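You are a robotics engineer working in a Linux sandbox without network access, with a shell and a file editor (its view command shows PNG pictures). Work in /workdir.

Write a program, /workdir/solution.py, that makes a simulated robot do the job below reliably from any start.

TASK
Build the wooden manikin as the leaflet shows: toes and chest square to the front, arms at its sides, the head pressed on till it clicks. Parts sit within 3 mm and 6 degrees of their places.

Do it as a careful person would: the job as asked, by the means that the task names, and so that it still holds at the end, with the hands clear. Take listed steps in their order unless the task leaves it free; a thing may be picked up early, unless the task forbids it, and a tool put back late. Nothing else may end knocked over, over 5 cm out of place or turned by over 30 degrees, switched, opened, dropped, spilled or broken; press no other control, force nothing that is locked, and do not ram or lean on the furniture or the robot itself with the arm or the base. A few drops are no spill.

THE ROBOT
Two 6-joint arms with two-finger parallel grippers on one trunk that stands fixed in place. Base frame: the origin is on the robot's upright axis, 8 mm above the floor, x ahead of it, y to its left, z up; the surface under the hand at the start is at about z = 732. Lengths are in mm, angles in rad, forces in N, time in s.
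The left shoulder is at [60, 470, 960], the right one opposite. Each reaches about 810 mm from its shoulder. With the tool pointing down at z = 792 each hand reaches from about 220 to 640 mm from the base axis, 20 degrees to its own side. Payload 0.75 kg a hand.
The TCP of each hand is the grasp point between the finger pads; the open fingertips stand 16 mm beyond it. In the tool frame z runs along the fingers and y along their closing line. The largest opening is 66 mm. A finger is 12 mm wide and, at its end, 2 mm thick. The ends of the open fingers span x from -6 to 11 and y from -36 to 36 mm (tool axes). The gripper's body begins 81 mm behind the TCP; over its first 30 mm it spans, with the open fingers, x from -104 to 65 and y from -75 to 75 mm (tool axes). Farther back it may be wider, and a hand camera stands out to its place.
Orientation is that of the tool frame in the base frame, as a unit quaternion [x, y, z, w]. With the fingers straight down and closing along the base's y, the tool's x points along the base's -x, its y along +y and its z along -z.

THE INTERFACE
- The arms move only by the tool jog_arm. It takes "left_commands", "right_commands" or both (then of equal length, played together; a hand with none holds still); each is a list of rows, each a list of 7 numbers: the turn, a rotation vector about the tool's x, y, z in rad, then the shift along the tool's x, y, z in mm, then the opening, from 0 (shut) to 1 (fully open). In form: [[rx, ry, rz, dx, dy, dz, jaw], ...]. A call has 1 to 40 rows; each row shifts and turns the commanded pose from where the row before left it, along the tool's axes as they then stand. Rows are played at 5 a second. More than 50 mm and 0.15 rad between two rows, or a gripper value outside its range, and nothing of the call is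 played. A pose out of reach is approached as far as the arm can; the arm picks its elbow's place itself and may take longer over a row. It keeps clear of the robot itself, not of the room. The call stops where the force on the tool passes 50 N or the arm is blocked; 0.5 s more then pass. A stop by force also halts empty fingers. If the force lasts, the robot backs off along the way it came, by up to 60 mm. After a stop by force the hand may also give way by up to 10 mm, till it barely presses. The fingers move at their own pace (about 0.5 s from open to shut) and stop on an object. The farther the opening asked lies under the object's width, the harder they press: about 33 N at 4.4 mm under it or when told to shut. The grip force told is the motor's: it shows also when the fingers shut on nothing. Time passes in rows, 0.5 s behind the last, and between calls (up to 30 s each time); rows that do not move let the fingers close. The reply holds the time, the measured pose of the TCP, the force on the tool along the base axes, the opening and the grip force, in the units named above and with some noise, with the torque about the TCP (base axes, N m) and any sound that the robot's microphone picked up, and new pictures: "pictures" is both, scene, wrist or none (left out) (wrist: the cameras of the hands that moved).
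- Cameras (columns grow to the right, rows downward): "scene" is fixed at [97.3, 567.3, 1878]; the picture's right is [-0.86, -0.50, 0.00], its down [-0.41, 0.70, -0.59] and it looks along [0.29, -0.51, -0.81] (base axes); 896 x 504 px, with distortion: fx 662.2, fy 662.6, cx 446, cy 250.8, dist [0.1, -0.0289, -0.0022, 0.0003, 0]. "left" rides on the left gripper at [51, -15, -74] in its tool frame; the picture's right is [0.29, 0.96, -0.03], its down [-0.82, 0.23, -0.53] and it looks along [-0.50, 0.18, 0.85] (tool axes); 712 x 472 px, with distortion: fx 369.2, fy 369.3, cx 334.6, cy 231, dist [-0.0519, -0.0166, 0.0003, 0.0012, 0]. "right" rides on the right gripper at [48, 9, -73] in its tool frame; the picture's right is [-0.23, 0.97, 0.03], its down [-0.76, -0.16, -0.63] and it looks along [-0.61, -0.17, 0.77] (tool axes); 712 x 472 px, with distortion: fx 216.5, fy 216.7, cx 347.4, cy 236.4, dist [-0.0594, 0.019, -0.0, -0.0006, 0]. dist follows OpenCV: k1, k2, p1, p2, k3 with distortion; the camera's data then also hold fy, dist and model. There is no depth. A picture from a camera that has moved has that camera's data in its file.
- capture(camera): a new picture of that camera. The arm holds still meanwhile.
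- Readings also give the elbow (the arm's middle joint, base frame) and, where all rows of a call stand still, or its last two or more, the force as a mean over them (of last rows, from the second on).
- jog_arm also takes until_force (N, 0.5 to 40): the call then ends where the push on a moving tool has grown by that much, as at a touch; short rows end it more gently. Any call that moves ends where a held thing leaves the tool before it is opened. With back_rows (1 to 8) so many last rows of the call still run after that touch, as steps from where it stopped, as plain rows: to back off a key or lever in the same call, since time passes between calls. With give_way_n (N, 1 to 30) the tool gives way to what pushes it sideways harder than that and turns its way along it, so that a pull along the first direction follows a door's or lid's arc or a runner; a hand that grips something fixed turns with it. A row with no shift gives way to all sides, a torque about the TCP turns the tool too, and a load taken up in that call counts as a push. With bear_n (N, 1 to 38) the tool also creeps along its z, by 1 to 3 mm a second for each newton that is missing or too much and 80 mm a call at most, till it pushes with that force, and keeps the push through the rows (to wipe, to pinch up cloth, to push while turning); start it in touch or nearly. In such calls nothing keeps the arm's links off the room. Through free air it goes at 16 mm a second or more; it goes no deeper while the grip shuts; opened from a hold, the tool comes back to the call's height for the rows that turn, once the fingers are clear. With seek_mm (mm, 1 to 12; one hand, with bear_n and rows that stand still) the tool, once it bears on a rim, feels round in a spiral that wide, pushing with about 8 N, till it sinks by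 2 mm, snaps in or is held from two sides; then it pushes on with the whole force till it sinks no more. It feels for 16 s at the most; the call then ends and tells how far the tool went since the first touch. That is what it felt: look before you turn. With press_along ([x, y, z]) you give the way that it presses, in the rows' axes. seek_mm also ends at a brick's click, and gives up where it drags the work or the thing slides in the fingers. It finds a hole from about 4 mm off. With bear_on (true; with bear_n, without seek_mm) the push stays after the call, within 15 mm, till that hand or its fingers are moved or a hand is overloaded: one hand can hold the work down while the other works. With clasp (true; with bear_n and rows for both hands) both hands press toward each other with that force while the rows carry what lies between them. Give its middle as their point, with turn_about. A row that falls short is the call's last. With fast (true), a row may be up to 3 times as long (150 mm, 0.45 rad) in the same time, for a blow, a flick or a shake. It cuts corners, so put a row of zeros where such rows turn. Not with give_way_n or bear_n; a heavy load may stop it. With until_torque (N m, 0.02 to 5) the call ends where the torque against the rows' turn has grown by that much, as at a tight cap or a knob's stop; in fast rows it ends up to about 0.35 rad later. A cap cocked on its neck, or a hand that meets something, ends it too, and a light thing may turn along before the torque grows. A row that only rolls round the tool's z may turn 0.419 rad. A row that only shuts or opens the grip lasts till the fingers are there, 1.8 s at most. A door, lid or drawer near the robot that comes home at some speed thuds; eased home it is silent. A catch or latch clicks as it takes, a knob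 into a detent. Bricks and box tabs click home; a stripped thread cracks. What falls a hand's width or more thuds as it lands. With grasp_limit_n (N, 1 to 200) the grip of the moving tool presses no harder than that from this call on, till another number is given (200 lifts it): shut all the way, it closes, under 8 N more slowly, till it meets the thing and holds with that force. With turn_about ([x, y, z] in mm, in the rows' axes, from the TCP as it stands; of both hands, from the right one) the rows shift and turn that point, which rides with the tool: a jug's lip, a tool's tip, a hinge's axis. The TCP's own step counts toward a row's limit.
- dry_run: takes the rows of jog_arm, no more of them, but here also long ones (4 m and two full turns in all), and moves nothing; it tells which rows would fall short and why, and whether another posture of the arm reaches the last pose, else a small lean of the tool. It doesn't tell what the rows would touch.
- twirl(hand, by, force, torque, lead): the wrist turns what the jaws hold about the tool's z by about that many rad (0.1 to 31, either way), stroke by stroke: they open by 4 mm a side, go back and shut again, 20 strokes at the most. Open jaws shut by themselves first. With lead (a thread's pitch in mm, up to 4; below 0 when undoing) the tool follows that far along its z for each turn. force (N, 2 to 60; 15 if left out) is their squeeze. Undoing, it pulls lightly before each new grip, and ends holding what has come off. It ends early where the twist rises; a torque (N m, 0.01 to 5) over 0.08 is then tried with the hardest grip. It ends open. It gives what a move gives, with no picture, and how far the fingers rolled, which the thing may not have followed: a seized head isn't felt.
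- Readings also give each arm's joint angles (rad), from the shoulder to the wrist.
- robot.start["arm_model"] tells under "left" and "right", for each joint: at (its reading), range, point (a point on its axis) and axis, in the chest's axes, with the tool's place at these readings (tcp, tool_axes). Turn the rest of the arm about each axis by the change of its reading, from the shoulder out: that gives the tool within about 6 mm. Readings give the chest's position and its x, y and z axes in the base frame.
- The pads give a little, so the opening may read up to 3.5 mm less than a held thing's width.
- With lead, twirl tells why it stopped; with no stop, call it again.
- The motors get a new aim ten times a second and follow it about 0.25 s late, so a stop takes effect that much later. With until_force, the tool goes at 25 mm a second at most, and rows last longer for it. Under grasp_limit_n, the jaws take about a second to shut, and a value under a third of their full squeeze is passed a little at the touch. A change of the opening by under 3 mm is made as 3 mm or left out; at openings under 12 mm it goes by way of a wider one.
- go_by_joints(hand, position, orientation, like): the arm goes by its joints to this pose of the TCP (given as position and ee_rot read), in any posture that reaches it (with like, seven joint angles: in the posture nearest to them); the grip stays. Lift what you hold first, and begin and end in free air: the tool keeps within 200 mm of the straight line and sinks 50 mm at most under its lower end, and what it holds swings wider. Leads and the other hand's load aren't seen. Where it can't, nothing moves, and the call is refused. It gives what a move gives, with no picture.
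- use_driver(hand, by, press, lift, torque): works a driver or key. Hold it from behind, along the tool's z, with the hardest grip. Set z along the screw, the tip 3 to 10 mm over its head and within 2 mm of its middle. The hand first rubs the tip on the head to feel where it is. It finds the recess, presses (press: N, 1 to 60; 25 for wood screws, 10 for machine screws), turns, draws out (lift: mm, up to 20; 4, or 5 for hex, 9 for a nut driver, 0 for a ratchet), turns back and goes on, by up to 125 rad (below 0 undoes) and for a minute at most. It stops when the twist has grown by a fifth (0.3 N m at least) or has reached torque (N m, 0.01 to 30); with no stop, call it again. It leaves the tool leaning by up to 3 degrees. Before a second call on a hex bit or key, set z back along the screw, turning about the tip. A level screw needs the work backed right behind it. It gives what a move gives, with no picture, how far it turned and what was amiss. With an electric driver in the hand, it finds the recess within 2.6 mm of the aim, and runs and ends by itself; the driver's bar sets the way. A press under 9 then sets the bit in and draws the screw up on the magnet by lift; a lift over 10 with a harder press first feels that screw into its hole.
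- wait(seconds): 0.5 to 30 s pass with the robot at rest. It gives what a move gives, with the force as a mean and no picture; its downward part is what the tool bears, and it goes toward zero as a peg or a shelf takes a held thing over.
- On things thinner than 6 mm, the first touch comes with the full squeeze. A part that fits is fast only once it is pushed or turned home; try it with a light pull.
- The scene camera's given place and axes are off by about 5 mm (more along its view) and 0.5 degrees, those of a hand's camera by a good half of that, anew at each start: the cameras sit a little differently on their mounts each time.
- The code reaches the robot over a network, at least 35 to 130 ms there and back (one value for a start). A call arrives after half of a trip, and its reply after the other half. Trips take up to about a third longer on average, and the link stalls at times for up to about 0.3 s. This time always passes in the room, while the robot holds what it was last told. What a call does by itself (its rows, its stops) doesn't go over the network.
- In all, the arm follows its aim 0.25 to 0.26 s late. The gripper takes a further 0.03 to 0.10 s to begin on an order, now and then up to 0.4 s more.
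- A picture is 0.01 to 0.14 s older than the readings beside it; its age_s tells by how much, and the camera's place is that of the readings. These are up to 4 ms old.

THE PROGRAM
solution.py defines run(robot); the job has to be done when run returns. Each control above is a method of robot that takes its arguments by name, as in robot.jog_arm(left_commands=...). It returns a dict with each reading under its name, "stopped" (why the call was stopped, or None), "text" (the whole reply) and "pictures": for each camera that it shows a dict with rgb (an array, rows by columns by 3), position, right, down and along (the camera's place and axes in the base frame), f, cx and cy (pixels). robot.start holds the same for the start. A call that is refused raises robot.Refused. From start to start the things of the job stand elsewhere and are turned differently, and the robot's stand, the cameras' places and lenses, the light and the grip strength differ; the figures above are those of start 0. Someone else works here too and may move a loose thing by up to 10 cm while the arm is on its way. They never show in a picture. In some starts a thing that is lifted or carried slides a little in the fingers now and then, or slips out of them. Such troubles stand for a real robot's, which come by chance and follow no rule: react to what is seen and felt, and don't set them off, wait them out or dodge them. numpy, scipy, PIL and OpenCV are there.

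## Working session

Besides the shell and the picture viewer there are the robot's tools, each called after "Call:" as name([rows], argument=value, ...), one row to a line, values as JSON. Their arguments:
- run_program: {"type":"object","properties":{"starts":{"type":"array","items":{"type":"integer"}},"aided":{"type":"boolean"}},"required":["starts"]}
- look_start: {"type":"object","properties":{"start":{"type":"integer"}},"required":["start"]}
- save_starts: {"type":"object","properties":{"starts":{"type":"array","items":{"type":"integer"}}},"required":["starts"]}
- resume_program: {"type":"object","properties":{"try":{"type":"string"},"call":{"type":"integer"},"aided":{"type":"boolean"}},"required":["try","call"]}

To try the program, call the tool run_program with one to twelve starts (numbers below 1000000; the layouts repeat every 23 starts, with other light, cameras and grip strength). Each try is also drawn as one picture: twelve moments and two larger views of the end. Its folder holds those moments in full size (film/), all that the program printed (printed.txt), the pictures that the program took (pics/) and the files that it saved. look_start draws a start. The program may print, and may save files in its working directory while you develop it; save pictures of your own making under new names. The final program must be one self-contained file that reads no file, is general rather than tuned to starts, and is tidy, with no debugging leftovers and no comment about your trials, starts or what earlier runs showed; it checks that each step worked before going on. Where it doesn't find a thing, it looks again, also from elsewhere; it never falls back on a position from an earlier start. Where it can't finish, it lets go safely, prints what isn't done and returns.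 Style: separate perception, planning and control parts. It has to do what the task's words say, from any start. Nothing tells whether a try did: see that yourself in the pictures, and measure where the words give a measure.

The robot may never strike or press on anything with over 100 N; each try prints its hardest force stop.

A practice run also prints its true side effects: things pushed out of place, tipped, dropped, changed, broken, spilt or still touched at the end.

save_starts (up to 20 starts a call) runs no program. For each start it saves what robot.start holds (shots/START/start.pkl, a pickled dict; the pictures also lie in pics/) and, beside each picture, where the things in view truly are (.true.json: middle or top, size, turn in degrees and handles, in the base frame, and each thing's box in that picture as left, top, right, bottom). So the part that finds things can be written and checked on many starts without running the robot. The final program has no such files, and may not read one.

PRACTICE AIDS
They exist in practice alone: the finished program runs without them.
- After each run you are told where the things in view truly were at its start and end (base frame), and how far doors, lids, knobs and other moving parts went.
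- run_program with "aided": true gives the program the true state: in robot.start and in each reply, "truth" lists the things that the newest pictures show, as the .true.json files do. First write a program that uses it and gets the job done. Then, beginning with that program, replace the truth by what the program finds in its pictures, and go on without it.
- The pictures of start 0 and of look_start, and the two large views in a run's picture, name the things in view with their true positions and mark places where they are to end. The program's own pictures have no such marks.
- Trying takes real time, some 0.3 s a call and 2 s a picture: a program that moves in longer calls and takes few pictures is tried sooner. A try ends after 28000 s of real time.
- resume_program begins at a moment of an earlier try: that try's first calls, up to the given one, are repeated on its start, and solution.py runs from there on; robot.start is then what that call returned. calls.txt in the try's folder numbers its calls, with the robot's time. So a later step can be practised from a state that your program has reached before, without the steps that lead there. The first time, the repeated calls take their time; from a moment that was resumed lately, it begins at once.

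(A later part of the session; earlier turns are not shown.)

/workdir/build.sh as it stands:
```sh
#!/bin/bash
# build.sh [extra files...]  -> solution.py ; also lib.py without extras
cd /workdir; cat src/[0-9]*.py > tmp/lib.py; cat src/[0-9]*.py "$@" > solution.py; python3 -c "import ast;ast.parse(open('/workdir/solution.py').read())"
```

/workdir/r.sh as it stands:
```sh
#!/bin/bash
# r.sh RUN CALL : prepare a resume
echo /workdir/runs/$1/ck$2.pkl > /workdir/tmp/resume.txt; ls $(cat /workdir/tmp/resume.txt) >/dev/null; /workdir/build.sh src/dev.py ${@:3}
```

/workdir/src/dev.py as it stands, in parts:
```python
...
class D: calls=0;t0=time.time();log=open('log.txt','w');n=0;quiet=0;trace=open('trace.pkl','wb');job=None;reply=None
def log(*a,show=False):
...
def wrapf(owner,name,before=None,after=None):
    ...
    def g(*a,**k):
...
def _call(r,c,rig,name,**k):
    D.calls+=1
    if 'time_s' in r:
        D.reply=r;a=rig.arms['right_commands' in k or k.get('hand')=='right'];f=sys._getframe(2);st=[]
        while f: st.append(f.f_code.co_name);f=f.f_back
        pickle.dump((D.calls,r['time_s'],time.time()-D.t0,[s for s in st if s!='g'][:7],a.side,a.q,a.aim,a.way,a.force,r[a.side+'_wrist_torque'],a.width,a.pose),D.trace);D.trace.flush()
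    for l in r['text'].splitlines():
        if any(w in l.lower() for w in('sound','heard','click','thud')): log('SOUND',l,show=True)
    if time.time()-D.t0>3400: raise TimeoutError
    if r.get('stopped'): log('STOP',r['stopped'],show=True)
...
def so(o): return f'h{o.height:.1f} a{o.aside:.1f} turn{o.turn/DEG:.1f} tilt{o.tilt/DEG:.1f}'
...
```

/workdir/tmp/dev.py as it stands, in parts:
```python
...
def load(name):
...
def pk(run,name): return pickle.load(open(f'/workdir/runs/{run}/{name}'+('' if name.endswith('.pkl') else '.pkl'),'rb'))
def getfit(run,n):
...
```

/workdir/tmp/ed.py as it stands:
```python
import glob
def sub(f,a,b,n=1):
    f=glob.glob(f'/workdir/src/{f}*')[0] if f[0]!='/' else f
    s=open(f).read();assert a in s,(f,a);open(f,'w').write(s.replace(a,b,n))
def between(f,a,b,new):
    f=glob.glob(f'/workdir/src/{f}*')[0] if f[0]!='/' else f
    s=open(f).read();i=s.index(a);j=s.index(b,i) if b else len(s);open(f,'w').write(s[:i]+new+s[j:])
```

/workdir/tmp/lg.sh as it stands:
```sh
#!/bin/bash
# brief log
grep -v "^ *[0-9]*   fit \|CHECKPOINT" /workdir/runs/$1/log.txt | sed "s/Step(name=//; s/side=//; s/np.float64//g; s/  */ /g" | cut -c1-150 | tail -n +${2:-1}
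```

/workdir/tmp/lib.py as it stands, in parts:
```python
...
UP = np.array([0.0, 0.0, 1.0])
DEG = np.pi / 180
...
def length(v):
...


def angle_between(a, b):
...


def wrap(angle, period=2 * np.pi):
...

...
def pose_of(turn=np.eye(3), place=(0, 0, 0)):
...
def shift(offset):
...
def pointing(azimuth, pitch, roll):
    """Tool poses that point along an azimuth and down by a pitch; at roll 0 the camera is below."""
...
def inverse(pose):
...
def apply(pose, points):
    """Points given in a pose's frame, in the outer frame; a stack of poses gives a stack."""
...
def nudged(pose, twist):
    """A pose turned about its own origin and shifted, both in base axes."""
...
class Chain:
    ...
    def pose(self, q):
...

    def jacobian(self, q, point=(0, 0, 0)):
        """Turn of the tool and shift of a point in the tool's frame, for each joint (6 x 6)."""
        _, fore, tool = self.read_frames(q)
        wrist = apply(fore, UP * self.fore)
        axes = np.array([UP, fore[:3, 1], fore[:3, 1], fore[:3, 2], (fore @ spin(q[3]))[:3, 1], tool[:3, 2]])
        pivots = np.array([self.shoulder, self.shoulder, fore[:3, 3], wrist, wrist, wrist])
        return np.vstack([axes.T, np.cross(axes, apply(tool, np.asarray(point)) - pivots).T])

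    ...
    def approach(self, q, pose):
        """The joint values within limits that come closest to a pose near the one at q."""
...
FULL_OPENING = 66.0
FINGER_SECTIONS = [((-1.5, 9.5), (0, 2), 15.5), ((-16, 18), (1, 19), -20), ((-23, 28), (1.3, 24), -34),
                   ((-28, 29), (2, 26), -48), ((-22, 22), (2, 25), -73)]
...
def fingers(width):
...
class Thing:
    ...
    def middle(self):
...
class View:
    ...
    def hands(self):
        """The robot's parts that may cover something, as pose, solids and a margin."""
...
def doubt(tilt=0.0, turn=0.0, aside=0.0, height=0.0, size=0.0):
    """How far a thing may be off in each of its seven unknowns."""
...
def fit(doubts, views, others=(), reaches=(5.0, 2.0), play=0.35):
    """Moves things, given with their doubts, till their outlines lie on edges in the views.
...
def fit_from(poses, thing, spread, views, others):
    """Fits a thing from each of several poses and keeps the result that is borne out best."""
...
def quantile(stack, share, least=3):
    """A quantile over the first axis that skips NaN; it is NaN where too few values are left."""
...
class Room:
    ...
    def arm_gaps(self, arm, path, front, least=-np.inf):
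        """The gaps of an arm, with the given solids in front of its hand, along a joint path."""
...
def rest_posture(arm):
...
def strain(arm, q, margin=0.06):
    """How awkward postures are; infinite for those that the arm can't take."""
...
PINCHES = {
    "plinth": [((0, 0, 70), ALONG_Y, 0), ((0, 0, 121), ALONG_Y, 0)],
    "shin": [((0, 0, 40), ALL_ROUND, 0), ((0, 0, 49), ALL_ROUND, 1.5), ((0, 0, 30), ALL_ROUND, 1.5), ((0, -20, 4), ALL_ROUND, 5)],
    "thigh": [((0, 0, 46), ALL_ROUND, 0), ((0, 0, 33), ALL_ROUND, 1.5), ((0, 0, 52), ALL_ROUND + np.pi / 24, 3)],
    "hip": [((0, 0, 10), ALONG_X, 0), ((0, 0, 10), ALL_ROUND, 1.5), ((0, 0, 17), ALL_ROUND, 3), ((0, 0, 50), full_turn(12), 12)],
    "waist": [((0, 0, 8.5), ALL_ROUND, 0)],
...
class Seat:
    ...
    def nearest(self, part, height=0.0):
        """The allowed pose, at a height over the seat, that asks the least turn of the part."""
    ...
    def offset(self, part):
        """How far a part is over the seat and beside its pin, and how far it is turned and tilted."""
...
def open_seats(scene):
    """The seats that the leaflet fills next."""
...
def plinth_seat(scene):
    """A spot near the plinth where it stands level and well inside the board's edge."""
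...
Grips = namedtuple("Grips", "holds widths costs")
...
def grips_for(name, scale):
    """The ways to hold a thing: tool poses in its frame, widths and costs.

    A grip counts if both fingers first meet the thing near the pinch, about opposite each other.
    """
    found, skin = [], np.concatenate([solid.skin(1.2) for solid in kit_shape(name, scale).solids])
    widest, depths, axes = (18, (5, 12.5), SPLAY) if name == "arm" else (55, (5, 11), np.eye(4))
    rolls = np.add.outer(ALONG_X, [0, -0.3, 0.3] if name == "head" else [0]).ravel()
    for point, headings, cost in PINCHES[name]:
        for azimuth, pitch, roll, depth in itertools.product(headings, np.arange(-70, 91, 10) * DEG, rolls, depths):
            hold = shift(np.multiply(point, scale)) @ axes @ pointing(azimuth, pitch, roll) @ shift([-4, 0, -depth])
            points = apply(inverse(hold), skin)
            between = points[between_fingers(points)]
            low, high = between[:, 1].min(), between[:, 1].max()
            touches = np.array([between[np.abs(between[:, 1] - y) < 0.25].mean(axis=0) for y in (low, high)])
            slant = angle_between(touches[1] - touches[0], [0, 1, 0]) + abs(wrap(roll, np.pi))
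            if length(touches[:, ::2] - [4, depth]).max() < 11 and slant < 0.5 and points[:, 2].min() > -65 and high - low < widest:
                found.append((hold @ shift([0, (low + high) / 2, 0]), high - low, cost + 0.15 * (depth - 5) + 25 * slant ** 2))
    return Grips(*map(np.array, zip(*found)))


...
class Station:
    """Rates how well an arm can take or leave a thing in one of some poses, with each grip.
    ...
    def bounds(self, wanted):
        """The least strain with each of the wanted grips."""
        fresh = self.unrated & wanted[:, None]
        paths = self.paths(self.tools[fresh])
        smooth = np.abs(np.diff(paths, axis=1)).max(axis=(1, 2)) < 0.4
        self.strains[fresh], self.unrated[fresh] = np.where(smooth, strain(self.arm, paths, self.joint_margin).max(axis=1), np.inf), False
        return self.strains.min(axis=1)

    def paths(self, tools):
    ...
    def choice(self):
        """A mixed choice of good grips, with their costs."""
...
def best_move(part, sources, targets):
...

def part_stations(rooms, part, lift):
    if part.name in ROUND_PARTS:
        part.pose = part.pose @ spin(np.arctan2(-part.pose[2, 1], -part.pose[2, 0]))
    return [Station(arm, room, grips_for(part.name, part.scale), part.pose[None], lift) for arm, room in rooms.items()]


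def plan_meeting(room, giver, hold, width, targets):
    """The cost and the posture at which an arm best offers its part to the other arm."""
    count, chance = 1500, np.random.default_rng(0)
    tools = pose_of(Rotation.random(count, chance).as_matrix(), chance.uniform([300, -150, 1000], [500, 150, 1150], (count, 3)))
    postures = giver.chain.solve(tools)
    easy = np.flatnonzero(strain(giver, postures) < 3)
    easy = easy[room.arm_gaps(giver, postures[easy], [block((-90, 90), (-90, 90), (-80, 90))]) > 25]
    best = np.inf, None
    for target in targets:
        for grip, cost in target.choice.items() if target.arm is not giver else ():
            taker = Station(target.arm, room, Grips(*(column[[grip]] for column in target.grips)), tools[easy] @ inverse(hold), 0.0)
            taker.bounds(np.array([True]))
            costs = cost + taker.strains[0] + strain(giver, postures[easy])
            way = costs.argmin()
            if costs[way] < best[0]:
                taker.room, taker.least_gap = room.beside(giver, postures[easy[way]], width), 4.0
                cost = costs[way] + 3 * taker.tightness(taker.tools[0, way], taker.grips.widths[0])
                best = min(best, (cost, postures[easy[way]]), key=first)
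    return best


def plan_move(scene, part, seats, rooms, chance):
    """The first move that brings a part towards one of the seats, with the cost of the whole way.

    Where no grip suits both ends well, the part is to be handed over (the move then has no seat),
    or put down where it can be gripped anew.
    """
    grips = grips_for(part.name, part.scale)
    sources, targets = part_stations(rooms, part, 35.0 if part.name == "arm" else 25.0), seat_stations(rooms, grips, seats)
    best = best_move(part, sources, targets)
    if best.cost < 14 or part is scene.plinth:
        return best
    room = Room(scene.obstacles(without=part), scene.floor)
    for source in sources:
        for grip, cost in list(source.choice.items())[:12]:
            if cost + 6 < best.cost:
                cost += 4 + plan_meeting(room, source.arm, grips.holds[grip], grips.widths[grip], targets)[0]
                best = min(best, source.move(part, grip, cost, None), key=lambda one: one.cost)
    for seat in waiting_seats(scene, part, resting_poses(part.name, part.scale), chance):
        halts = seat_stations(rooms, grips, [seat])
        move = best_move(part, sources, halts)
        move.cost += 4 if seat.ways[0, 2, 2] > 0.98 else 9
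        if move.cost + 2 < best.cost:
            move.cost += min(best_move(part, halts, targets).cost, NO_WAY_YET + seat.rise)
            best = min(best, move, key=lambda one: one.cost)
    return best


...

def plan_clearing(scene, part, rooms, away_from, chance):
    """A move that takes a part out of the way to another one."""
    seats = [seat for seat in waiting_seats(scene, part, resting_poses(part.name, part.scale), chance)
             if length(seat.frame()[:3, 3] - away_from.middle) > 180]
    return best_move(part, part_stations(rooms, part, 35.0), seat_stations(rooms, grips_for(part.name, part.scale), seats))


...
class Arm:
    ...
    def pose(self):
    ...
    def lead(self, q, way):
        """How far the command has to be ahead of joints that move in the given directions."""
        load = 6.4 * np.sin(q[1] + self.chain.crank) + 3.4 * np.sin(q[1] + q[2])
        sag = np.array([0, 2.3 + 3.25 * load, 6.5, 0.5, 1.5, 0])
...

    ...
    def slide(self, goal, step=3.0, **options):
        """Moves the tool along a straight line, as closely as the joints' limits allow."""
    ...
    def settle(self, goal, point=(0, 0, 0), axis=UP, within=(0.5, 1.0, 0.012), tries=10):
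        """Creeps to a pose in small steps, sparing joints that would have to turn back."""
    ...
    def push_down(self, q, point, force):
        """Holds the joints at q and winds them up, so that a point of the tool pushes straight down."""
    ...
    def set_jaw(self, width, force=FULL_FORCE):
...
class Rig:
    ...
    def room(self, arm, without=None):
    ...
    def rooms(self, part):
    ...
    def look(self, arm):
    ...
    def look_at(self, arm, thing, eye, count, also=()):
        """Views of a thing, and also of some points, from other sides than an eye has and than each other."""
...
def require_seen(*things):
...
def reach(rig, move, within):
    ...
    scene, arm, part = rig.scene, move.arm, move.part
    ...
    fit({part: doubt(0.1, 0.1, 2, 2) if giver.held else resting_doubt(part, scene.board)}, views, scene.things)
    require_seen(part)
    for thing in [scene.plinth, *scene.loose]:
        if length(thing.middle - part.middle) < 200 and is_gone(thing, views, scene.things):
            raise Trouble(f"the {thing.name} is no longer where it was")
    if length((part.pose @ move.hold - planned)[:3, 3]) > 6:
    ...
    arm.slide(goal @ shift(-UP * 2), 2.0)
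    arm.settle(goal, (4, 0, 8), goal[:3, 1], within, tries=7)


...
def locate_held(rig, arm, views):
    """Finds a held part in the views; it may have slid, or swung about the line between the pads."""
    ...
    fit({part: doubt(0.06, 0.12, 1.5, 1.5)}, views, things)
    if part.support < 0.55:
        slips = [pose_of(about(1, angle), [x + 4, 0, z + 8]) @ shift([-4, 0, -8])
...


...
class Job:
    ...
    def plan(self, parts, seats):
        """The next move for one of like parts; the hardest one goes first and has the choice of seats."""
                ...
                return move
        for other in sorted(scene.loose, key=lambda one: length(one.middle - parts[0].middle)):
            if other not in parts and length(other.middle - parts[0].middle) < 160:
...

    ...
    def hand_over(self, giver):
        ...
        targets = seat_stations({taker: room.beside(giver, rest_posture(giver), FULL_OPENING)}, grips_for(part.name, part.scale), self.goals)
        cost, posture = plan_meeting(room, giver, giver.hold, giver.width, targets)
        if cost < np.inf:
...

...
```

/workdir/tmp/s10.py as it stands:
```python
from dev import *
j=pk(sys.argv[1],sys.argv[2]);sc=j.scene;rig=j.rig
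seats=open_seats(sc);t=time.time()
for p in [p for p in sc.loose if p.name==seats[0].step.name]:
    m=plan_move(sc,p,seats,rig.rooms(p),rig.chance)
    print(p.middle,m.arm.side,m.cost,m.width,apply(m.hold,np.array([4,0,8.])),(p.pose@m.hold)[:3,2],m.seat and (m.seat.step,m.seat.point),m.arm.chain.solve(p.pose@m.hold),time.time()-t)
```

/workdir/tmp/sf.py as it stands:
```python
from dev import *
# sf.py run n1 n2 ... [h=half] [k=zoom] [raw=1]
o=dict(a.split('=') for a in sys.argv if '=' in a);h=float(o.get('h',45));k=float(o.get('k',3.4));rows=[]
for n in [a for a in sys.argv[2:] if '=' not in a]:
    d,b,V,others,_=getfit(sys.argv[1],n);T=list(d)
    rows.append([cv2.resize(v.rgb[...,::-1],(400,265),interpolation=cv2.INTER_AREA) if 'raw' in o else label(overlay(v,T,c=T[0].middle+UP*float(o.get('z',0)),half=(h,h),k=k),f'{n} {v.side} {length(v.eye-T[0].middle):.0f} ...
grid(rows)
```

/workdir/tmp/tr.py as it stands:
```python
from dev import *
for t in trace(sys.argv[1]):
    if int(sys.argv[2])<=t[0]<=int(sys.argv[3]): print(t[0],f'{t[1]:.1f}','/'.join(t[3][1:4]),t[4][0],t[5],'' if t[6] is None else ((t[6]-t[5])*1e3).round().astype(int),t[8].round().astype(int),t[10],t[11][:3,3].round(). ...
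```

```bash
cd /workdir/tmp && awk '$1>=403 && $1<=650' ../runs/041_start222/log.txt | grep -v "CHECKP\|aimed\|locate_on_seat\|FOUND" | cut -c1-140; python3 sf.py 041_start222 35 36 37 h=55 k=2.8
```

```text
 403 GRASP shin left cost 18.0 w23.3 at [626. 120. 740.] dir [ 0.29 -0.48 -0.82] -> None
 410   fit 29 reach ll shin s0.76 n219 r[-0.7 -0.6 -0.3] d[-0.2 -1.2 -0.6]
 414   fit 30 reach lll shin s0.73 n326 r[-0.6 -0.3  0.1] d[0.1 0.5 0.6]
 418  closed 13.40 err [ 1.01 -0.38  1.79]
 421   fit 31 has_slipped l shin s0.16 n22 r[-0.1 -0.1 -0.3] d[-1.1 -0.1 -0.5]
 431   fit 32 locate_held lrr shin s0.20 n168 r[-1.9  4.5  0.6] d[-1.  -1.6  2.1]
 431   fit_from 41 shin 0.36 139
 431 TROUBLE the shin is not seen where it should be fetch deliver locate_held require_seen
 434   fit 33 has_slipped l shin s0.00 n0 r[0. 0. 0.] d[0. 0. 0.]
 444   fit 34 locate_held lrr shin s0.24 n63 r[ 2.5 -0.2  4.1] d[ 1.5 -2.2  0.1]
 444   fit_from 41 shin 0.29 63
 444 TROUBLE the shin is not seen where it should be deliver locate_held require_seen
 450  lowered False h10.8 a5.4 turn0.1 tilt1.2 [-4.6  5.4 12.6]
 508   fit 35 take_stock llllllllrrrrrrrrr board s0.73 n1900 r[-0.  0.  0.] d[1. 1. 0.]
 508 GRASP shin left cost 17.8 w14.7 at [435.  -9. 751.] dir [ 0.09 -0.2  -0.98] -> None
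 515   fit 36 reach ll shin s0.77 n210 r[ 1.9 -3.4  0.5] d[-0.4 -0.6  0. ]
 519   fit 37 reach lll shin s0.74 n301 r[-0.2  0.3  0.2] d[-0.  -0.   0.4]
 522  closed 14.30 err [-0.2   0.32  1.38]
 525   fit 38 has_slipped l shin s0.76 n65 r[-1.7  0.8  0.9] d[ 0.7 -0.6 -1.5]
 536   fit 39 locate_held lrr shin s0.63 n232 r[-2.1  1.9  0.3] d[ 0.9  0.2 -1.2]
 536  measured h21.1 a0.7 turn0.2 tilt3.0 rise 0.00
 544  lowered True h-0.1 a0.4 turn0.1 tilt0.3 [-0.6 -0.6  2.2]
 559 GRASP shin left cost 18.0 w14.7 at [414.  15. 750.] dir [ 0.2  -0.1  -0.98] -> None
 566   fit 42 reach ll shin s0.70 n211 r[ 0.5 -0.2  0.7] d[-0.8 -0.5  0.8]
 570   fit 43 reach lll shin s0.68 n305 r[-0.3 -0.1  0.4] d[-0.2 -0.   0.5]
 574  closed 14.20 err [1.17 1.05 0.47]
 577   fit 44 has_slipped l shin s0.73 n66 r[-1.9  0.1  0.6] d[ 0.9  0.5 -1.3]
 588   fit 45 locate_held lrr shin s0.63 n196 r[ 7.4 -2.2  0.6] d[-0.8  1.2 -6.1]
 588  measured h15.0 a2.5 turn0.6 tilt8.0 rise 0.00
 602  lowered True h0.6 a0.4 turn0.1 tilt0.2 [ 1.3 -1.2  1.2]
 617 GRASP shin left cost 17.4 w36.6 at [337. 118. 750.] dir [ 0.03  0.04 -1.  ] -> None
 624   fit 48 reach ll shin s0.74 n224 r[0.3 0.1 0.5] d[ 0.2 -0.1 -0.1]
 628   fit 49 reach lll shin s0.72 n336 r[-0.1 -0.1 -0.2] d[-0.2 -0.1  0.5]
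 632  closed 34.80 err [ 0.59  0.28 -0.5 ]
 635   fit 50 has_slipped l shin s0.80 n88 r[ 0.7 -0.8 -0.1] d[-0.2  0.4 -0.7]
 646   fit 51 locate_held lrr shin s0.80 n280 r[ 0.7 -0.1  0.5] d[-0.2  0.6  0.1]
 646 GRASP shin right cost 2.8 w14.3 at [ 357.  -98. 1146.] dir [ 0.2   0.61 -0.77] -> Step(name='shin', side=-1)
```

View /workdir/tmp/m1.png

```text
read_image /workdir/tmp/m1.png failed: ret.returncode=1, ret.stderr=b'convert: the picture is 5236x924 pixels; each side may be at most 4096\n'
```

```bash
cd /workdir/tmp && python3 sf.py 041_start222 30 32 h=55 k=2.6
```

```text
(no output)
```

View /workdir/tmp/m1.png

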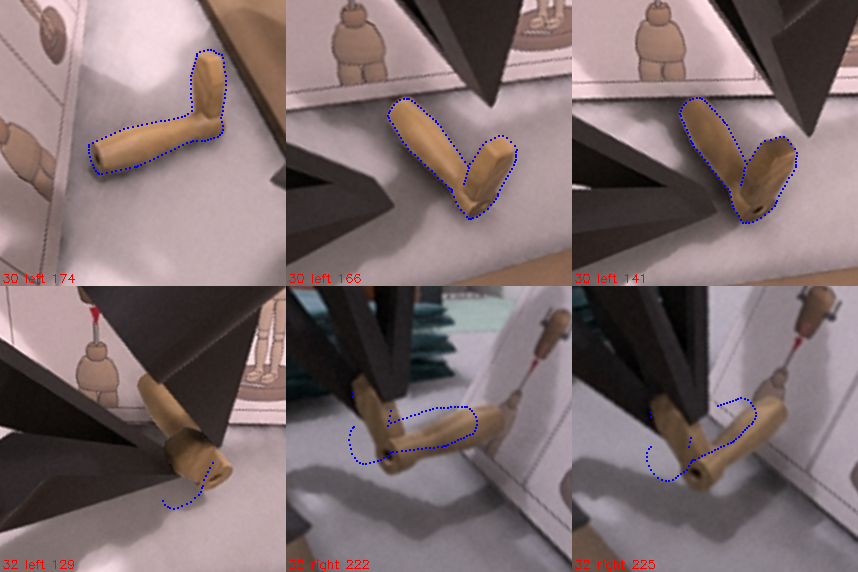

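```bash
cd /workdir/tmp && cat > e46.py <<'EOF'
from ed import *
sub('10_','''    def jacobian(''','''    def load(self, q):
        """The torque of the arm's own weight at the shoulder, in N m."""
        return 6.4 * np.sin(q[..., 1] + self.crank) + 3.4 * np.sin(q[..., 1] + q[..., 2])

    def jacobian(''')
sub('50_','load = 6.4 * np.sin(q[1] + self.chain.crank) + 3.4 * np.sin(q[1] + q[2])','load = self.chain.load(q)')
sub('42_','''        self.strains[fresh], self.unrated[fresh] = np.where(smooth, strain(self.arm, paths, self.joint_margin).max(axis=1), np.inf), False
''','''        strains = strain(self.arm, paths, self.joint_margin) + 0.3 * np.fmax(self.arm.chain.load(paths) - 6.5, 0) ** 2
        self.strains[fresh], self.unrated[fresh] = np.where(smooth, strains.max(axis=1), np.inf), False
''')
sub('42_','''            slant = angle_between(touches[1] - touches[0], [0, 1, 0]) + abs(wrap(roll, np.pi))
            if length(touches[:, ::2] - [4, depth]).max() < 11 and slant < 0.5 and points[:, 2].min() > -65 and high - low < widest:
                found.append((hold @ shift([0, (low + high) / 2, 0]), high - low, cost + 0.15 * (depth - 5) + 25 * slant ** 2))
''','''            slant = angle_between(touches[1] - touches[0], [0, 1, 0])
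            if length(touches[:, ::2] - [4, depth]).max() < 11 and slant < 0.3 and points[:, 2].min() > -65 and high - low < widest * scale:
                found.append((hold @ shift([0, (low + high) / 2, 0]), high - low,
                              cost + 0.15 * (depth - 5) + 60 * slant ** 2 + 8 * abs(wrap(roll, np.pi))))
''')
sub('42_','else (55, (5, 11)','else (50, (5, 11)')
between('52_','    if part.support < 0.55:','    require_seen(part)\n\n\ndef locate_on_seat','''    for count, sideways in ((40, 0.0), (120, 0.25)):
        if part.support < 0.55:
            slips = [nudged(shift([4, 0, 8]), twist) @ shift([-4, 0, -8])
                     for twist in rig.chance.standard_t(3, (count, 6)) * [sideways, 0.3, sideways, 3, 8 * sideways, 3]]
            fit_from([part.pose, *(arm.pose @ slips @ inverse(hold))], part, doubt(0.15, 0.3, 2, 2), views, things)
''')
EOF
python3 e46.py && cd .. && ./build.sh src/dev.py && cd tmp && cat > s13.py <<'EOF'
from dev import *
import types
for n in (32,34):
  for seed in (0,1):
    d,b,V,others,_=getfit('041_start222',n);p=list(d)[0];p.pose=getfit('041_start222',32)[1][0]
    arm=types.SimpleNamespace(held=p,pose=V[0].tool,hold=inverse(p.pose)@V[0].tool);rig=types.SimpleNamespace(scene=types.SimpleNamespace(things=others),chance=np.random.default_rng(seed));t=time.time()
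    try: locate_held(rig,arm,V)
    except Trouble as e: print(e)
    print(p.support,p.in_sight,p.pose[:3,2],p.pose[:3,3],time.time()-t)
for n in PINCHES: g=grips_for(n,1.0);print(n,len(g.costs),np.quantile(g.costs,[.1,.5,.9]),np.unique(g.widths.round()))
EOF
python3 s13.py; ls ../runs/041_start222/ck[34]*; python3 s10.py 041_start222 $(basename $(ls ../runs/041_start222/ck[34]??.pkl | tail -1))
```

```text
0.7192013442522883 192 [0.88 0.48 0.03] [604.76  92.42 765.68] 3.1683928966522217
0.7745806883284422 190 [0.88 0.46 0.04] [604.78  92.31 766.21] 3.216641902923584
0.46272345863906406 140 [ 0.65  0.75 -0.11] [605.96  91.7  766.65] 2.8824574947357178
0.6166892201945188 104 [0.86 0.49 0.09] [607.12  92.55 765.26] 2.7855441570281982
plinth 134 [0.   0.9  0.92] [27.]
shin 4488 [0.15 1.62 5.2 ] [15. 16. 17. 34. 35. 36. 37. 39.]
thigh 4271 [0.05 2.4  3.94] [19. 20. 21.]
hip 1701 [ 1.52  4.82 13.96] [ 3.  4. 29. 30. 31. 33. 37. 38. 41. 42. 43. 44. 45. 46. 47. 48.]
waist 1632 [0.01 0.49 0.94] [21. 22.]
chest 1043 [0.92 4.9  8.69] [23. 24. 25. 26. 27. 28. 29. 30. 31. 32. 33. 34. 35. 36. 37. 39.]
arm 2882 [1.17 3.12 4.28] [11. 12. 15. 16. 17.]
head 4895 [0.03 3.31 4.85] [25. 26.]
../runs/041_start222/ck400.pkl
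[626.11 120.48 740.36] left inf 15.372384318599675 [-1.93  0.   35.2 ] [ 0.98 -0.19 -0.09] (Step(name='shin', side=-1), (-11.65, 0, 17.3)) [-0.68  1.22  1.31  2.53  1.    2.11] 1.3787298202514648
```

```bash
cd /workdir/tmp && cat > e47.py <<'EOF'
from ed import *
sub('42_','slant < 0.3 and','slant < 0.5 and')
sub('42_','''def plan_meeting(room, giver, hold, width, targets):
    """The cost and the posture at which an arm best offers its part to the other arm."""''','''def plan_meeting(room, giver, hold, width, targets, gap):
    """The cost and the posture at which an arm best offers its part to the other arm, with a gap between the hands."""''')
sub('42_','postures[easy[way]], width), 4.0','postures[easy[way]], width), gap')
sub('42_','grips.widths[grip], targets)[0]','grips.widths[grip], targets, 4.0)[0]')
sub('60_','giver.width, targets)','giver.width, targets, 1.5)')
EOF
python3 e47.py && cd .. && ./build.sh src/dev.py && cd tmp && python3 s10.py 041_start222 ck400;python3 s10.py 041_start222 ck508; ls ../runs/041_start222/ck9* ../runs/041_start220/ck{5,11}*; python3 s10.py 041_start222 ck998; python3 s10.py 041_start220 ck587;python3 s10.py 041_start220 ck644; python3 - <<'EOF'
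from dev import *
j=pk('041_start222','ck180');m=j.plan([j.scene.plinth],[plinth_seat(j.scene)]);print(m.cost,m.arm.side)
EOF
```

```text
[626.11 120.48 740.36] left inf 15.372384318599675 [-1.93  0.   35.2 ] [ 0.98 -0.19 -0.09] (Step(name='shin', side=-1), (-11.65, 0, 17.3)) [-0.68  1.22  1.31  2.53  1.    2.11] 1.4046564102172852
[434.58  -9.42 750.57] left 20.798099471824962 14.715215083576282 [-2.95 -0.   27.6 ] [ 0.09 -0.2  -0.98] None [-0.88  1.01  0.96 -0.06  1.01  0.08] 2.8280208110809326
../runs/041_start220/ck1150.pkl
../runs/041_start220/ck531.pkl
../runs/041_start220/ck587.pkl
../runs/041_start222/ck908.pkl
../runs/041_start222/ck998.pkl
[524.68  62.6  765.79] left 15.37827616306301 26.245534202487253 [-1.5  -0.   33.02] [ 0.21 -0.46 -0.86] None [-0.63  0.87  1.22 -0.42  0.66  0.82] 3.9775712490081787
[646.99 123.59 764.58] left inf 20.341232940316054 [ 1.03 -0.   46.96] [-0.34 -0.02  0.94] (Step(name='thigh', side=1), (11.65, 0, 73.3)) [-0.49   nan   nan   nan   nan   nan] 1.4059438705444336
[646.68 123.6  764.59] left inf 20.341232940316054 [ 1.03  0.   46.96] [0.06 0.34 0.94] (Step(name='thigh', side=1), (11.65, 0, 73.3)) [-0.65   nan   nan   nan   nan   nan] 2.267167091369629
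0.5819809923541436 right
```

```bash
cd /workdir/tmp && cat > s10.py <<'EOF'
from dev import *
j=pk(sys.argv[1],sys.argv[2]);sc=j.scene;rig=j.rig
for a in rig.arms: a.q=rest_posture(a);a.width=66
seats=open_seats(sc);t=time.time()
for p in [p for p in sc.loose if p.name==seats[0].step.name]:
  for sc.cramped in (False,True):
    m=plan_move(sc,p,seats,rig.rooms(p),rig.chance)
    print(sc.cramped,p.middle.round(),m.arm.side,round(m.cost,1),round(m.width),apply(m.hold,np.array([4,0,8.])).round(),(p.pose@m.hold)[:3,2],m.seat and (m.seat.step or np.round(m.seat.point)),[(len(s.choice),round(min(s.choice.values(),default=0))) for s in part_stations(rig.rooms(p),p,25.)],round(time.time()-t))
    if m.cost<np.inf: break
EOF
python3 s10.py 041_start222 ck400; python3 s10.py 041_start220 ck531; python3 s10.py 041_start220 ck587;python3 s10.py 041_start220 ck644; python3 sf.py 041_start220 $(awk '$1>=644 && $1<660 && /fit .* reach/{print $3}' ../runs/041_start220/log.txt | tail -1) raw=1
```

```text
False [626. 120. 740.] left inf 15 [-2.  0. 35.] [ 0.98 -0.19 -0.09] Step(name='shin', side=-1) [(0, 0), (0, 0)] 1
True [626. 120. 740.] left 25.4 23 [ -3. -20.   4.] [ 0.29 -0.48 -0.82] None [(2, 18), (0, 0)] 2
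False [647. 124. 765.] left inf 20 [ 1. -0. 47.] [-0.34 -0.02  0.94] Step(name='thigh', side=1) [(0, 0), (0, 0)] 2
True [647. 124. 765.] left inf 20 [ 1. -0. 47.] [-0.34 -0.02  0.94] Step(name='thigh', side=1) [(0, 0), (0, 0)] 2
False [647. 124. 765.] left inf 20 [ 1. -0. 47.] [-0.34 -0.02  0.94] Step(name='thigh', side=1) [(0, 0), (0, 0)] 2
True [647. 124. 765.] left inf 20 [ 1. -0. 47.] [-0.34 -0.02  0.94] Step(name='thigh', side=1) [(0, 0), (0, 0)] 2
False [647. 124. 765.] left inf 20 [ 1.  0. 47.] [0.06 0.34 0.94] Step(name='thigh', side=1) [(0, 0), (0, 0)] 1
True [647. 124. 765.] left 18.2 20 [ 2.  2. 51.] [ 0.59 -0.63 -0.5 ] [ -82. -102.   10.] [(1, 11), (0, 0)] 4
```

View /workdir/tmp/m1.png

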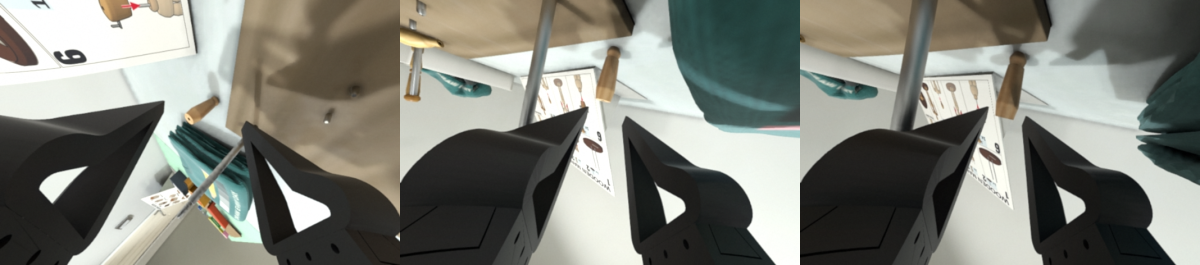

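```bash
cd /workdir/tmp && cat > s14.py <<'EOF'
from dev import *
j=pk('041_start220','ck587');sc=j.scene;rig=j.rig;sc.cramped=True
for a in rig.arms: a.q=rest_posture(a);a.width=66
p=[p for p in sc.loose if p.name=='thigh'][0];arm=rig.arms[0];room=rig.room(arm,p)
g=np.random.default_rng(0);n=6000
az,pi,ro,z,dp=g.uniform(-1.5,0.3,n),g.uniform(0,1.1,n),g.uniform(-.3,.3,n)+np.pi*g.integers(0,2,n),g.uniform(40,54,n),g.uniform(5,12,n)
H=shift(np.outer(z*p.scale,UP))@pointing(az,pi,ro)@shift(np.c_[np.full(n,-4),np.zeros(n),-dp])
s=Station(arm,room,Grips(H,np.full(n,20.),np.zeros(n)),shift([p.pose[:3,3]]),25.)
b=s.bounds(np.ones(n,bool));ok=np.flatnonzero(b<np.inf);print(len(ok))
G=np.array([room.arm_gaps(arm,s.paths(s.tools[i])[0],fingers(30),-8).min() for i in ok])
for i in np.argsort(-G)[:40:3]: k=ok[i];print(G[i].round(1),(az[k]/DEG).round(),(pi[k]/DEG).round(),(ro[k]/DEG).round(),z[k].round(),dp[k].round(),b[k].round(1))
print((G>.7).sum(),len(sc.clutter[1]),sc.clutter[1][:,2].max()-sc.board.pose[2,3])
EOF
python3 s14.py
```

```text
2495
3.0 -70.0 50.0 17.0 50.0 9.0 4.4
1.6 -49.0 26.0 -7.0 51.0 10.0 4.2
0.7 -73.0 50.0 195.0 53.0 11.0 4.5
0.0 -70.0 51.0 195.0 51.0 10.0 4.2
-0.7 -66.0 47.0 0.0 53.0 9.0 3.4
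-0.8 -68.0 55.0 11.0 52.0 9.0 4.8
-1.2 -58.0 49.0 15.0 52.0 11.0 3.1
-1.2 -53.0 53.0 197.0 54.0 11.0 2.9
-1.5 -71.0 48.0 10.0 47.0 10.0 4.2
-1.5 -50.0 31.0 -10.0 50.0 9.0 4.1
-1.9 -64.0 44.0 12.0 53.0 8.0 3.2
-2.1 -46.0 31.0 -11.0 47.0 11.0 4.4
-2.4 -55.0 45.0 15.0 52.0 5.0 3.3
-2.4 -32.0 62.0 -8.0 54.0 11.0 3.9
7 395 58.0
```

```bash
cd /workdir/tmp && cat > e48.py <<'EOF'
from ed import *
sub('42_','''def plan_clearing(''','''def plan_odd_grip(part, rooms, chance):
    """A grip somewhat askew of the usual ones, only to get a part out of a tight corner."""
    holds, widths, costs = (np.repeat(column, 12, axis=0) for column in grips_for(part.name, part.scale))
    turns = chance.normal(0, 0.15, (len(holds), 3))
    skew = length(turns[:, ::2])
    grips = Grips(holds @ shift(PAD) @ pose_of(Rotation.from_rotvec(turns).as_matrix()) @ shift(-PAD), widths + 8 * skew, costs + 60 * skew ** 2)
    stations = [Station(arm, room, grips, part.pose[None], lift_for(part)) for arm, room in rooms.items()]
    return best_move(part, stations, stations)


def plan_clearing(''')
sub('42_','''def part_stations(''','''def lift_for(part):
    return 35.0 if part.name == "arm" else 25.0


def part_stations(''')
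sub('42_','35.0 if part.name == "arm" else 25.0), seat_st','lift_for(part)), seat_st')
sub('42_','part_stations(rooms, part, 35.0)','part_stations(rooms, part, lift_for(part))')
sub('20_','''FINGER_SECTIONS = ''','''PAD = np.array([4.0, 0.0, 8.0])      # the point between the fingers at which things are held
FINGER_SECTIONS = ''')
sub('52_','nudged(shift([4, 0, 8]), twist) @ shift([-4, 0, -8])','nudged(shift(PAD), twist) @ shift(-PAD)')
sub('52_','arm.settle(goal, (4, 0, 8),','arm.settle(goal, PAD,')
sub('60_','''        for other in sorted(scene.loose''','''        if (move := plan_odd_grip(parts[0], rig.rooms(parts[0]), rig.chance)).cost < np.inf:
            return move
        for other in sorted(scene.loose''')
EOF
python3 e48.py && cd .. && ./build.sh src/dev.py && cd tmp && python3 - <<'EOF'
from dev import *
for c in ('ck531','ck587'):
    j=pk('041_start220',c);sc=j.scene;t=time.time()
    for a in j.rig.arms: a.q=rest_posture(a);a.width=66
    m=j.plan([p for p in sc.loose if p.name=='thigh'],open_seats(sc));T=m.part.pose@m.hold;print(m.part.name,m.cost,T[:3,2],T[:3,1],time.time()-t)
EOF
```

```text
thigh 16.44267631117883 [ 0.24 -0.56 -0.79] [0.97 0.15 0.19] 4.62897515296936
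thigh 15.95188531480802 [ 0.21 -0.56 -0.8 ] [0.98 0.15 0.15] 3.0145061016082764
```

```bash
cd /workdir && cat >> src/dev.py <<'EOF'

wrapf(G,'press_head',lambda rig,m:log('PRESS',m.arm.side,f'cost {m.cost:.1f} dir',(inverse(rig.scene.plinth.pose)@m.part.pose@m.hold)[:3,2],(inverse(rig.scene.plinth.pose)@m.part.pose@m.hold)[:3,1]))
wrapf(Arm,'push_down',after=lambda r,c,a,q,p,f:log(' push',f,a.width,a.force.round(),(apply(a.pose,p)-apply(a.chain.pose(q),p)).round(1)))
EOF
sed -i 's/>3400: raise/>4800: raise/' src/dev.py; ./r.sh 041_start220 1150
```

```text
(no output)
```

Call:
resume_program(try="041_start220", call=1150)

```text
start 220: the program ran to its end; ended at 2739 s after 292 calls; force stops 0; side effects: none; picture: runs/042_start220/film.png
truly, at the start (base frame, mm): manikin plinth middle [313.0, -199.0, 811.0], turned 171.0 degrees; manikin shin middle [429.0, -163.0, 769.0], turned -99.0 degrees; manikin thigh middle [647.0, 117.0, 760.0], turned 7.0 degrees; manikin shin middle [402.0, 54.0, 769.0], turned -18.0 degrees; manikin thigh middle [616.0, -98.0, 760.0], turned -25.0 degrees; hip block middle [351.0, -91.0, 794.0], turned 171.0 degrees; waist ball middle [452.0, 77.0, 749.0], turned 122.0 degrees; chest block middle [328.0, 58.0, 756.0], turned -152.0 degrees; manikin arm middle [576.0, 120.0, 806.0], turned -95.0 degrees; manikin arm middle [521.0, -255.0, 806.0], turned -95.0 degrees; manikin head middle [526.0, -198.0, 753.0], turned 39.0 degrees; manikin board middle [471.0, -73.0, 798.0], turned -95.0 degrees; teal t-shirt middle [588.0, -505.0, 769.0], its own corners (two of the hem, then the upper outer ends) [[528.0, -502.0, 738.0], [582.0, -502.0, 738.0], [613.0, -608.0, 738.0], [546.0, -423.0, 738.0]],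 the middle of its top edge [672.0, -522.0, 740.0], 19% lying open; folded teal t-shirt middle [651.0, 298.0, 783.0]
truly, at the end (base frame, mm): manikin plinth middle [338.0, -209.0, 813.0], turned 171.0 degrees; manikin shin middle [329.0, -196.0, 786.0], turned 171.0 degrees; manikin thigh middle [327.0, -206.0, 841.0], turned -18.0 degrees; manikin shin middle [351.0, -200.0, 786.0], turned 172.0 degrees; manikin thigh middle [350.0, -210.0, 841.0], turned 112.0 degrees; hip block middle [339.0, -209.0, 920.0], turned -9.0 degrees; waist ball middle [339.0, -209.0, 906.0], turned -101.0 degrees; chest block middle [339.0, -209.0, 936.0], turned -11.0 degrees; manikin arm middle [370.0, -215.0, 899.0], turned -9.0 degrees; manikin arm middle [308.0, -201.0, 899.0], turned 158.0 degrees; teal t-shirt middle [598.0, -510.0, 768.0], its own corners (two of the hem, then the upper outer ends) [[538.0, -504.0, 738.0], [591.0, -506.0, 738.0], [617.0, -614.0, 738.0], [560.0, -426.0, 738.0]], the middle of its top edge [680.0, -532.0, 740.0], 19% lying open
1198 SOUND heard: thud
trouble: the head is not seen where it should be
1313 SOUND heard: thud
1314 SOUND heard: thud
trouble: the head is not seen where it should be
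trouble: the head is not found
trouble: the head is not found
not done: head not in place; the head has not clicked
1442 END 2343s
```

```bash
cd /workdir/tmp; ./lg.sh 042_start220
```

```text
1153 GRASP head right cost 6.6 w24.6 at [ 525. -194. 753.] dir [-0.23 0.15 -0.96] -> 'head', 0)
1167 closed 23.10 err [ 0.3 -0.18 -0.15]
1182 measured h24.0 a1.8 turn-0.0 tilt1.2 rise 11.47
1185 aimed h12.7 a0.4 turn0.0 tilt0.2
1190 lowered True h9.3 a0.4 turn-0.0 tilt0.1 [2.1 1.4 5.5]
1197 lowered True h4.2 a1.1 turn-0.0 tilt0.2 [1.9 0.6 6.6]
1198 SOUND heard: thud
1209 TROUBLE the head is not seen where it should be fetch deliver locate_on_seat require_seen
1266 FOUND head0.70
1266 GRASP head right cost 3.6 w24.6 at [ 464. -321. 744.] dir [-0.02 0.26 -0.97] -> 'head', 0)
1281 closed 23.10 err [-0.12 0.2 0.26]
1296 measured h21.9 a1.4 turn0.0 tilt0.8 rise 11.47
1299 aimed h13.6 a0.4 turn-0.0 tilt0.3
1305 lowered True h9.3 a0.2 turn0.0 tilt0.2 [-0.8 -1.6 6.5]
1312 lowered True h4.5 a0.5 turn-0.0 tilt0.0 [2.5 0.3 8. ]
1313 SOUND heard: thud
1314 SOUND heard: thud
1324 TROUBLE the head is not seen where it should be fetch deliver locate_on_seat require_seen
1384 FOUND
1384 TROUBLE the head is not found fetch
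1441 FOUND
1441 TROUBLE the head is not found fetch
1442 END 2343s
```

```bash
cd /workdir && cat > src/x7.py <<'EOF'

def set_down(rig,arm,seat):
    part=arm.held;o=rig.other(arm);own=rig.look(arm)
    rig.look_at(o,part,own.eye,1,[part.pose[:3,3]+UP*z for z in (2,-3,-8)])
    def see(tag):
        t=replace(part);V=[rig.look(arm),rig.look(o)];fit({t:doubt(.08,.05,2,3)},V,[x for x in rig.scene.things if x is not part],(6.,3.,2.))
        log(tag,D.n,arm.width,arm.force.round(1),'hand',so(seat.offset(part)),'seen',so(seat.offset(t)),t.support,show=True)
    see('start')
    arm.set_jaw(0);point=inverse(arm.hold)[:3,3]
    q=arm.chain.approach(arm.q,seat.nearest(part,9.0)@arm.hold)
    for f in (2,4,6,8,10,12,14):
        arm.push_down(q,point,f);see(f'push{f}')
    for h in (5,6,7,8,9):
        if seat.offset(part).height<h-.5: arm.slide(seat.nearest(part,h)@arm.hold,1.0);see(f'ease{h}')
    arm.held=None;arm.set_jaw(arm.width+4);see('open')
    raise RuntimeError
EOF
./r.sh 041_start220 1150 src/x7.py; cd tmp; python3 tr.py 039_start209 972 987 | grep " r \[" | cut -d' ' -f1,3,10- | sed 's/.*\] \(\[.*\] \[.*\] .* \[.*\]\)/\1/' ; echo; python3 tr.py 041_start222 1342 1352 | grep " r \[" | sed 's/.*\] \(\[.*\] \[.*\] .* \[.*\]\)/\1/'
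```

```text
[  2 -39  -1  -3  -2   8] [4 6 2] 23.8 [ 354  -88 1038]
[ 2 -2 -2  1 -2  6] [1 1 2] 23.8 [ 353  -87 1035]
[-3 -1 -1 -1 -3  1] [0 1 3] 23.8 [ 354  -87 1033]
[-3  1 -2  5 -1  1] [-1  0  4] 23.8 [ 354  -87 1032]
[ -2   1 -13   2   1   2] [-3 -6  0] 23.8 [ 354  -87 1032]
[ -2   1 -13   2   1   2] [-3 -3  1] 23.8 [ 354  -87 1032]
[-2 -1  7 -5 -2  5] [ 1  3 15] 23.4 [ 355  -86 1028]
[-2 12  9 -3  3  2] [ 0  2 15] 23.4 [ 355  -86 1027]
[-2 21 11 -3  5  3] [ 0  2 16] 23.4 [ 354  -87 1027]
[-2 29 14  1  7  3] [ 3  4 25] 23.4 [ 354  -88 1026]
[-1 37 18  5  8  3] [ 1  3 25] 23.4 [ 355  -89 1025]
[-1 39 17  6  9  3] [ 4  4 26] 23.0 [ 354  -90 1020]
[-2 -4  1 -4 -4  4] [-2  0  8] 23.0 [ 355  -90 1020]
[-2 -4 -4 -3  2  4] [0 1 3] 35.1 [ 355  -90 1019]

[-3 -7  1  9  5 -4] [-1  1  1] 22.0 [ 405  -93 1001]
[-3 -7  1 14  6 -4] [0 0 0] 22.0 [ 405  -93 1001]
[-3 -7  1 17  7 -5] [-1  0  1] 22.0 [ 405  -93 1001]
[-2 -5  1 13  5 -6] [-2  0  1] 22.0 [406 -93 998]
[-2 -6 -1  8  3  3] [1 0 2] 21.7 [406 -93 998]
[-2 -4 -6 -3 -3  1] [-1 -1  5] 21.7 [407 -92 994]
[-2 -1 -1 -5 -8 -1] [-3 -1  5] 21.7 [407 -93 988]
[ -3  -6 -10  -1  -4  -3] [-6 -2  5] 21.7 [407 -92 988]
[ -3  -6 -10   4   5   0] [-2 -1  2] 32.8 [408 -92 987]
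```

Call:
resume_program(try="041_start220", call=1150)

```text
start 220: the program ran to its end; ended at 2345 s after 104 calls; force stops 0; side effects: mk head is still touched; picture: runs/043_start220/film.png
truly, at the start (base frame, mm): manikin plinth middle [313.0, -199.0, 811.0], turned 171.0 degrees; manikin shin middle [429.0, -163.0, 769.0], turned -99.0 degrees; manikin thigh middle [647.0, 117.0, 760.0], turned 7.0 degrees; manikin shin middle [402.0, 54.0, 769.0], turned -18.0 degrees; manikin thigh middle [616.0, -98.0, 760.0], turned -25.0 degrees; hip block middle [351.0, -91.0, 794.0], turned 171.0 degrees; waist ball middle [452.0, 77.0, 749.0], turned 122.0 degrees; chest block middle [328.0, 58.0, 756.0], turned -152.0 degrees; manikin arm middle [576.0, 120.0, 806.0], turned -95.0 degrees; manikin arm middle [521.0, -255.0, 806.0], turned -95.0 degrees; manikin head middle [526.0, -198.0, 753.0], turned 39.0 degrees; manikin board middle [471.0, -73.0, 798.0], turned -95.0 degrees; teal t-shirt middle [588.0, -505.0, 769.0], its own corners (two of the hem, then the upper outer ends) [[528.0, -502.0, 738.0], [582.0, -502.0, 738.0], [613.0, -608.0, 738.0], [546.0, -423.0, 738.0]], the middle of its top edge [672.0, -522.0, 740.0], 19% lying open; folded teal t-shirt middle [651.0, 298.0, 783.0]
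truly, at the end (base frame, mm): manikin plinth middle [338.0, -209.0, 813.0], turned 171.0 degrees; manikin shin middle [329.0, -196.0, 786.0], turned 171.0 degrees; manikin thigh middle [327.0, -206.0, 841.0], turned -18.0 degrees; manikin shin middle [351.0, -200.0, 786.0], turned 171.0 degrees; manikin thigh middle [350.0, -210.0, 841.0], turned 112.0 degrees; hip block middle [338.0, -208.0, 920.0], turned -9.0 degrees; waist ball middle [339.0, -209.0, 906.0], turned -101.0 degrees; chest block middle [338.0, -209.0, 936.0], turned -11.0 degrees; manikin arm middle [370.0, -215.0, 899.0], turned -9.0 degrees; manikin arm middle [308.0, -202.0, 899.0], turned 160.0 degrees; manikin head middle [335.0, -218.0, 977.0], turned -49.0 degrees; manikin board middle [472.0, -73.0, 798.0], turned -95.0 degrees; teal t-shirt middle [588.0, -505.0, 769.0], its own corners (two of the hem, then the upper outer ends) [[528.0, -502.0, 738.0], [582.0, -502.0, 738.0], [613.0, -608.0, 738.0], [546.0, -423.0, 738.0]], the middle of its top edge [672.0, -522.0, 740.0], 19% lying open
1198 start 8 22.90 [1.5 0.3 3.3] hand h9.4 a0.7 turn-0.0 tilt0.2 seen h9.3 a0.6 turn0.0 tilt2.0 0.80
1204 push2 9 22.70 [ 2.1 -0.1  5.9] hand h9.2 a0.8 turn-0.0 tilt0.2 seen h9.0 a0.8 turn0.0 tilt2.2 0.79
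1209 push4 10 22.70 [ 2.4 -0.3  7.3] hand h8.3 a0.8 turn-0.0 tilt0.2 seen h8.3 a0.7 turn0.0 tilt2.3 0.81
1214 push6 11 22.70 [ 2.  -0.5  7.8] hand h8.1 a1.0 turn0.0 tilt0.3 seen h8.1 a0.6 turn0.0 tilt2.7 0.80
1219 push8 12 22.10 [-0.2  0.5  8.1] hand h5.6 a0.4 turn0.0 tilt0.3 seen h8.2 a5.1 turn0.0 tilt12.1 0.78
1224 push10 13 22.10 [-0.8 -0.1  9.3] hand h3.5 a0.3 turn-0.0 tilt0.5 seen h7.6 a5.8 turn0.0 tilt15.4 0.79
1229 push12 14 22.10 [1.2 0.4 9.1] hand h2.8 a0.7 turn-0.0 tilt0.6 seen h7.6 a6.1 turn0.0 tilt16.8 0.74
1234 push14 15 22.10 [ 2.8  2.2 10.2] hand h1.4 a0.8 turn-0.0 tilt1.0 seen h7.6 a7.5 turn0.0 tilt20.6 0.75
1239 ease5 16 22.10 [ 3.4  1.2 -2.1] hand h4.7 a0.8 turn0.0 tilt0.3 seen h8.6 a3.4 turn0.0 tilt5.1 0.52
1244 ease6 17 22.10 [-1.   0.2 -3.1] hand h8.3 a1.6 turn-0.0 tilt0.4 seen h14.3 a8.5 turn0.0 tilt19.1 0.76
1249 ease9 18 22.10 [ 2.3  0.4 -2.5] hand h8.7 a0.5 turn0.0 tilt0.3 seen h14.8 a7.4 turn0.0 tilt19.2 0.77
1254 open 19 26.00 [ 4.6  0.7 -2.1] hand h8.7 a0.5 turn0.0 tilt0.3 seen h12.6 a2.0 turn0.0 tilt9.7 0.28
1254 EXC RuntimeError() work:2441 advance:2410 fetch:2308 deliver:2325 put:2167 set_down:2578
1254 END 400s
```

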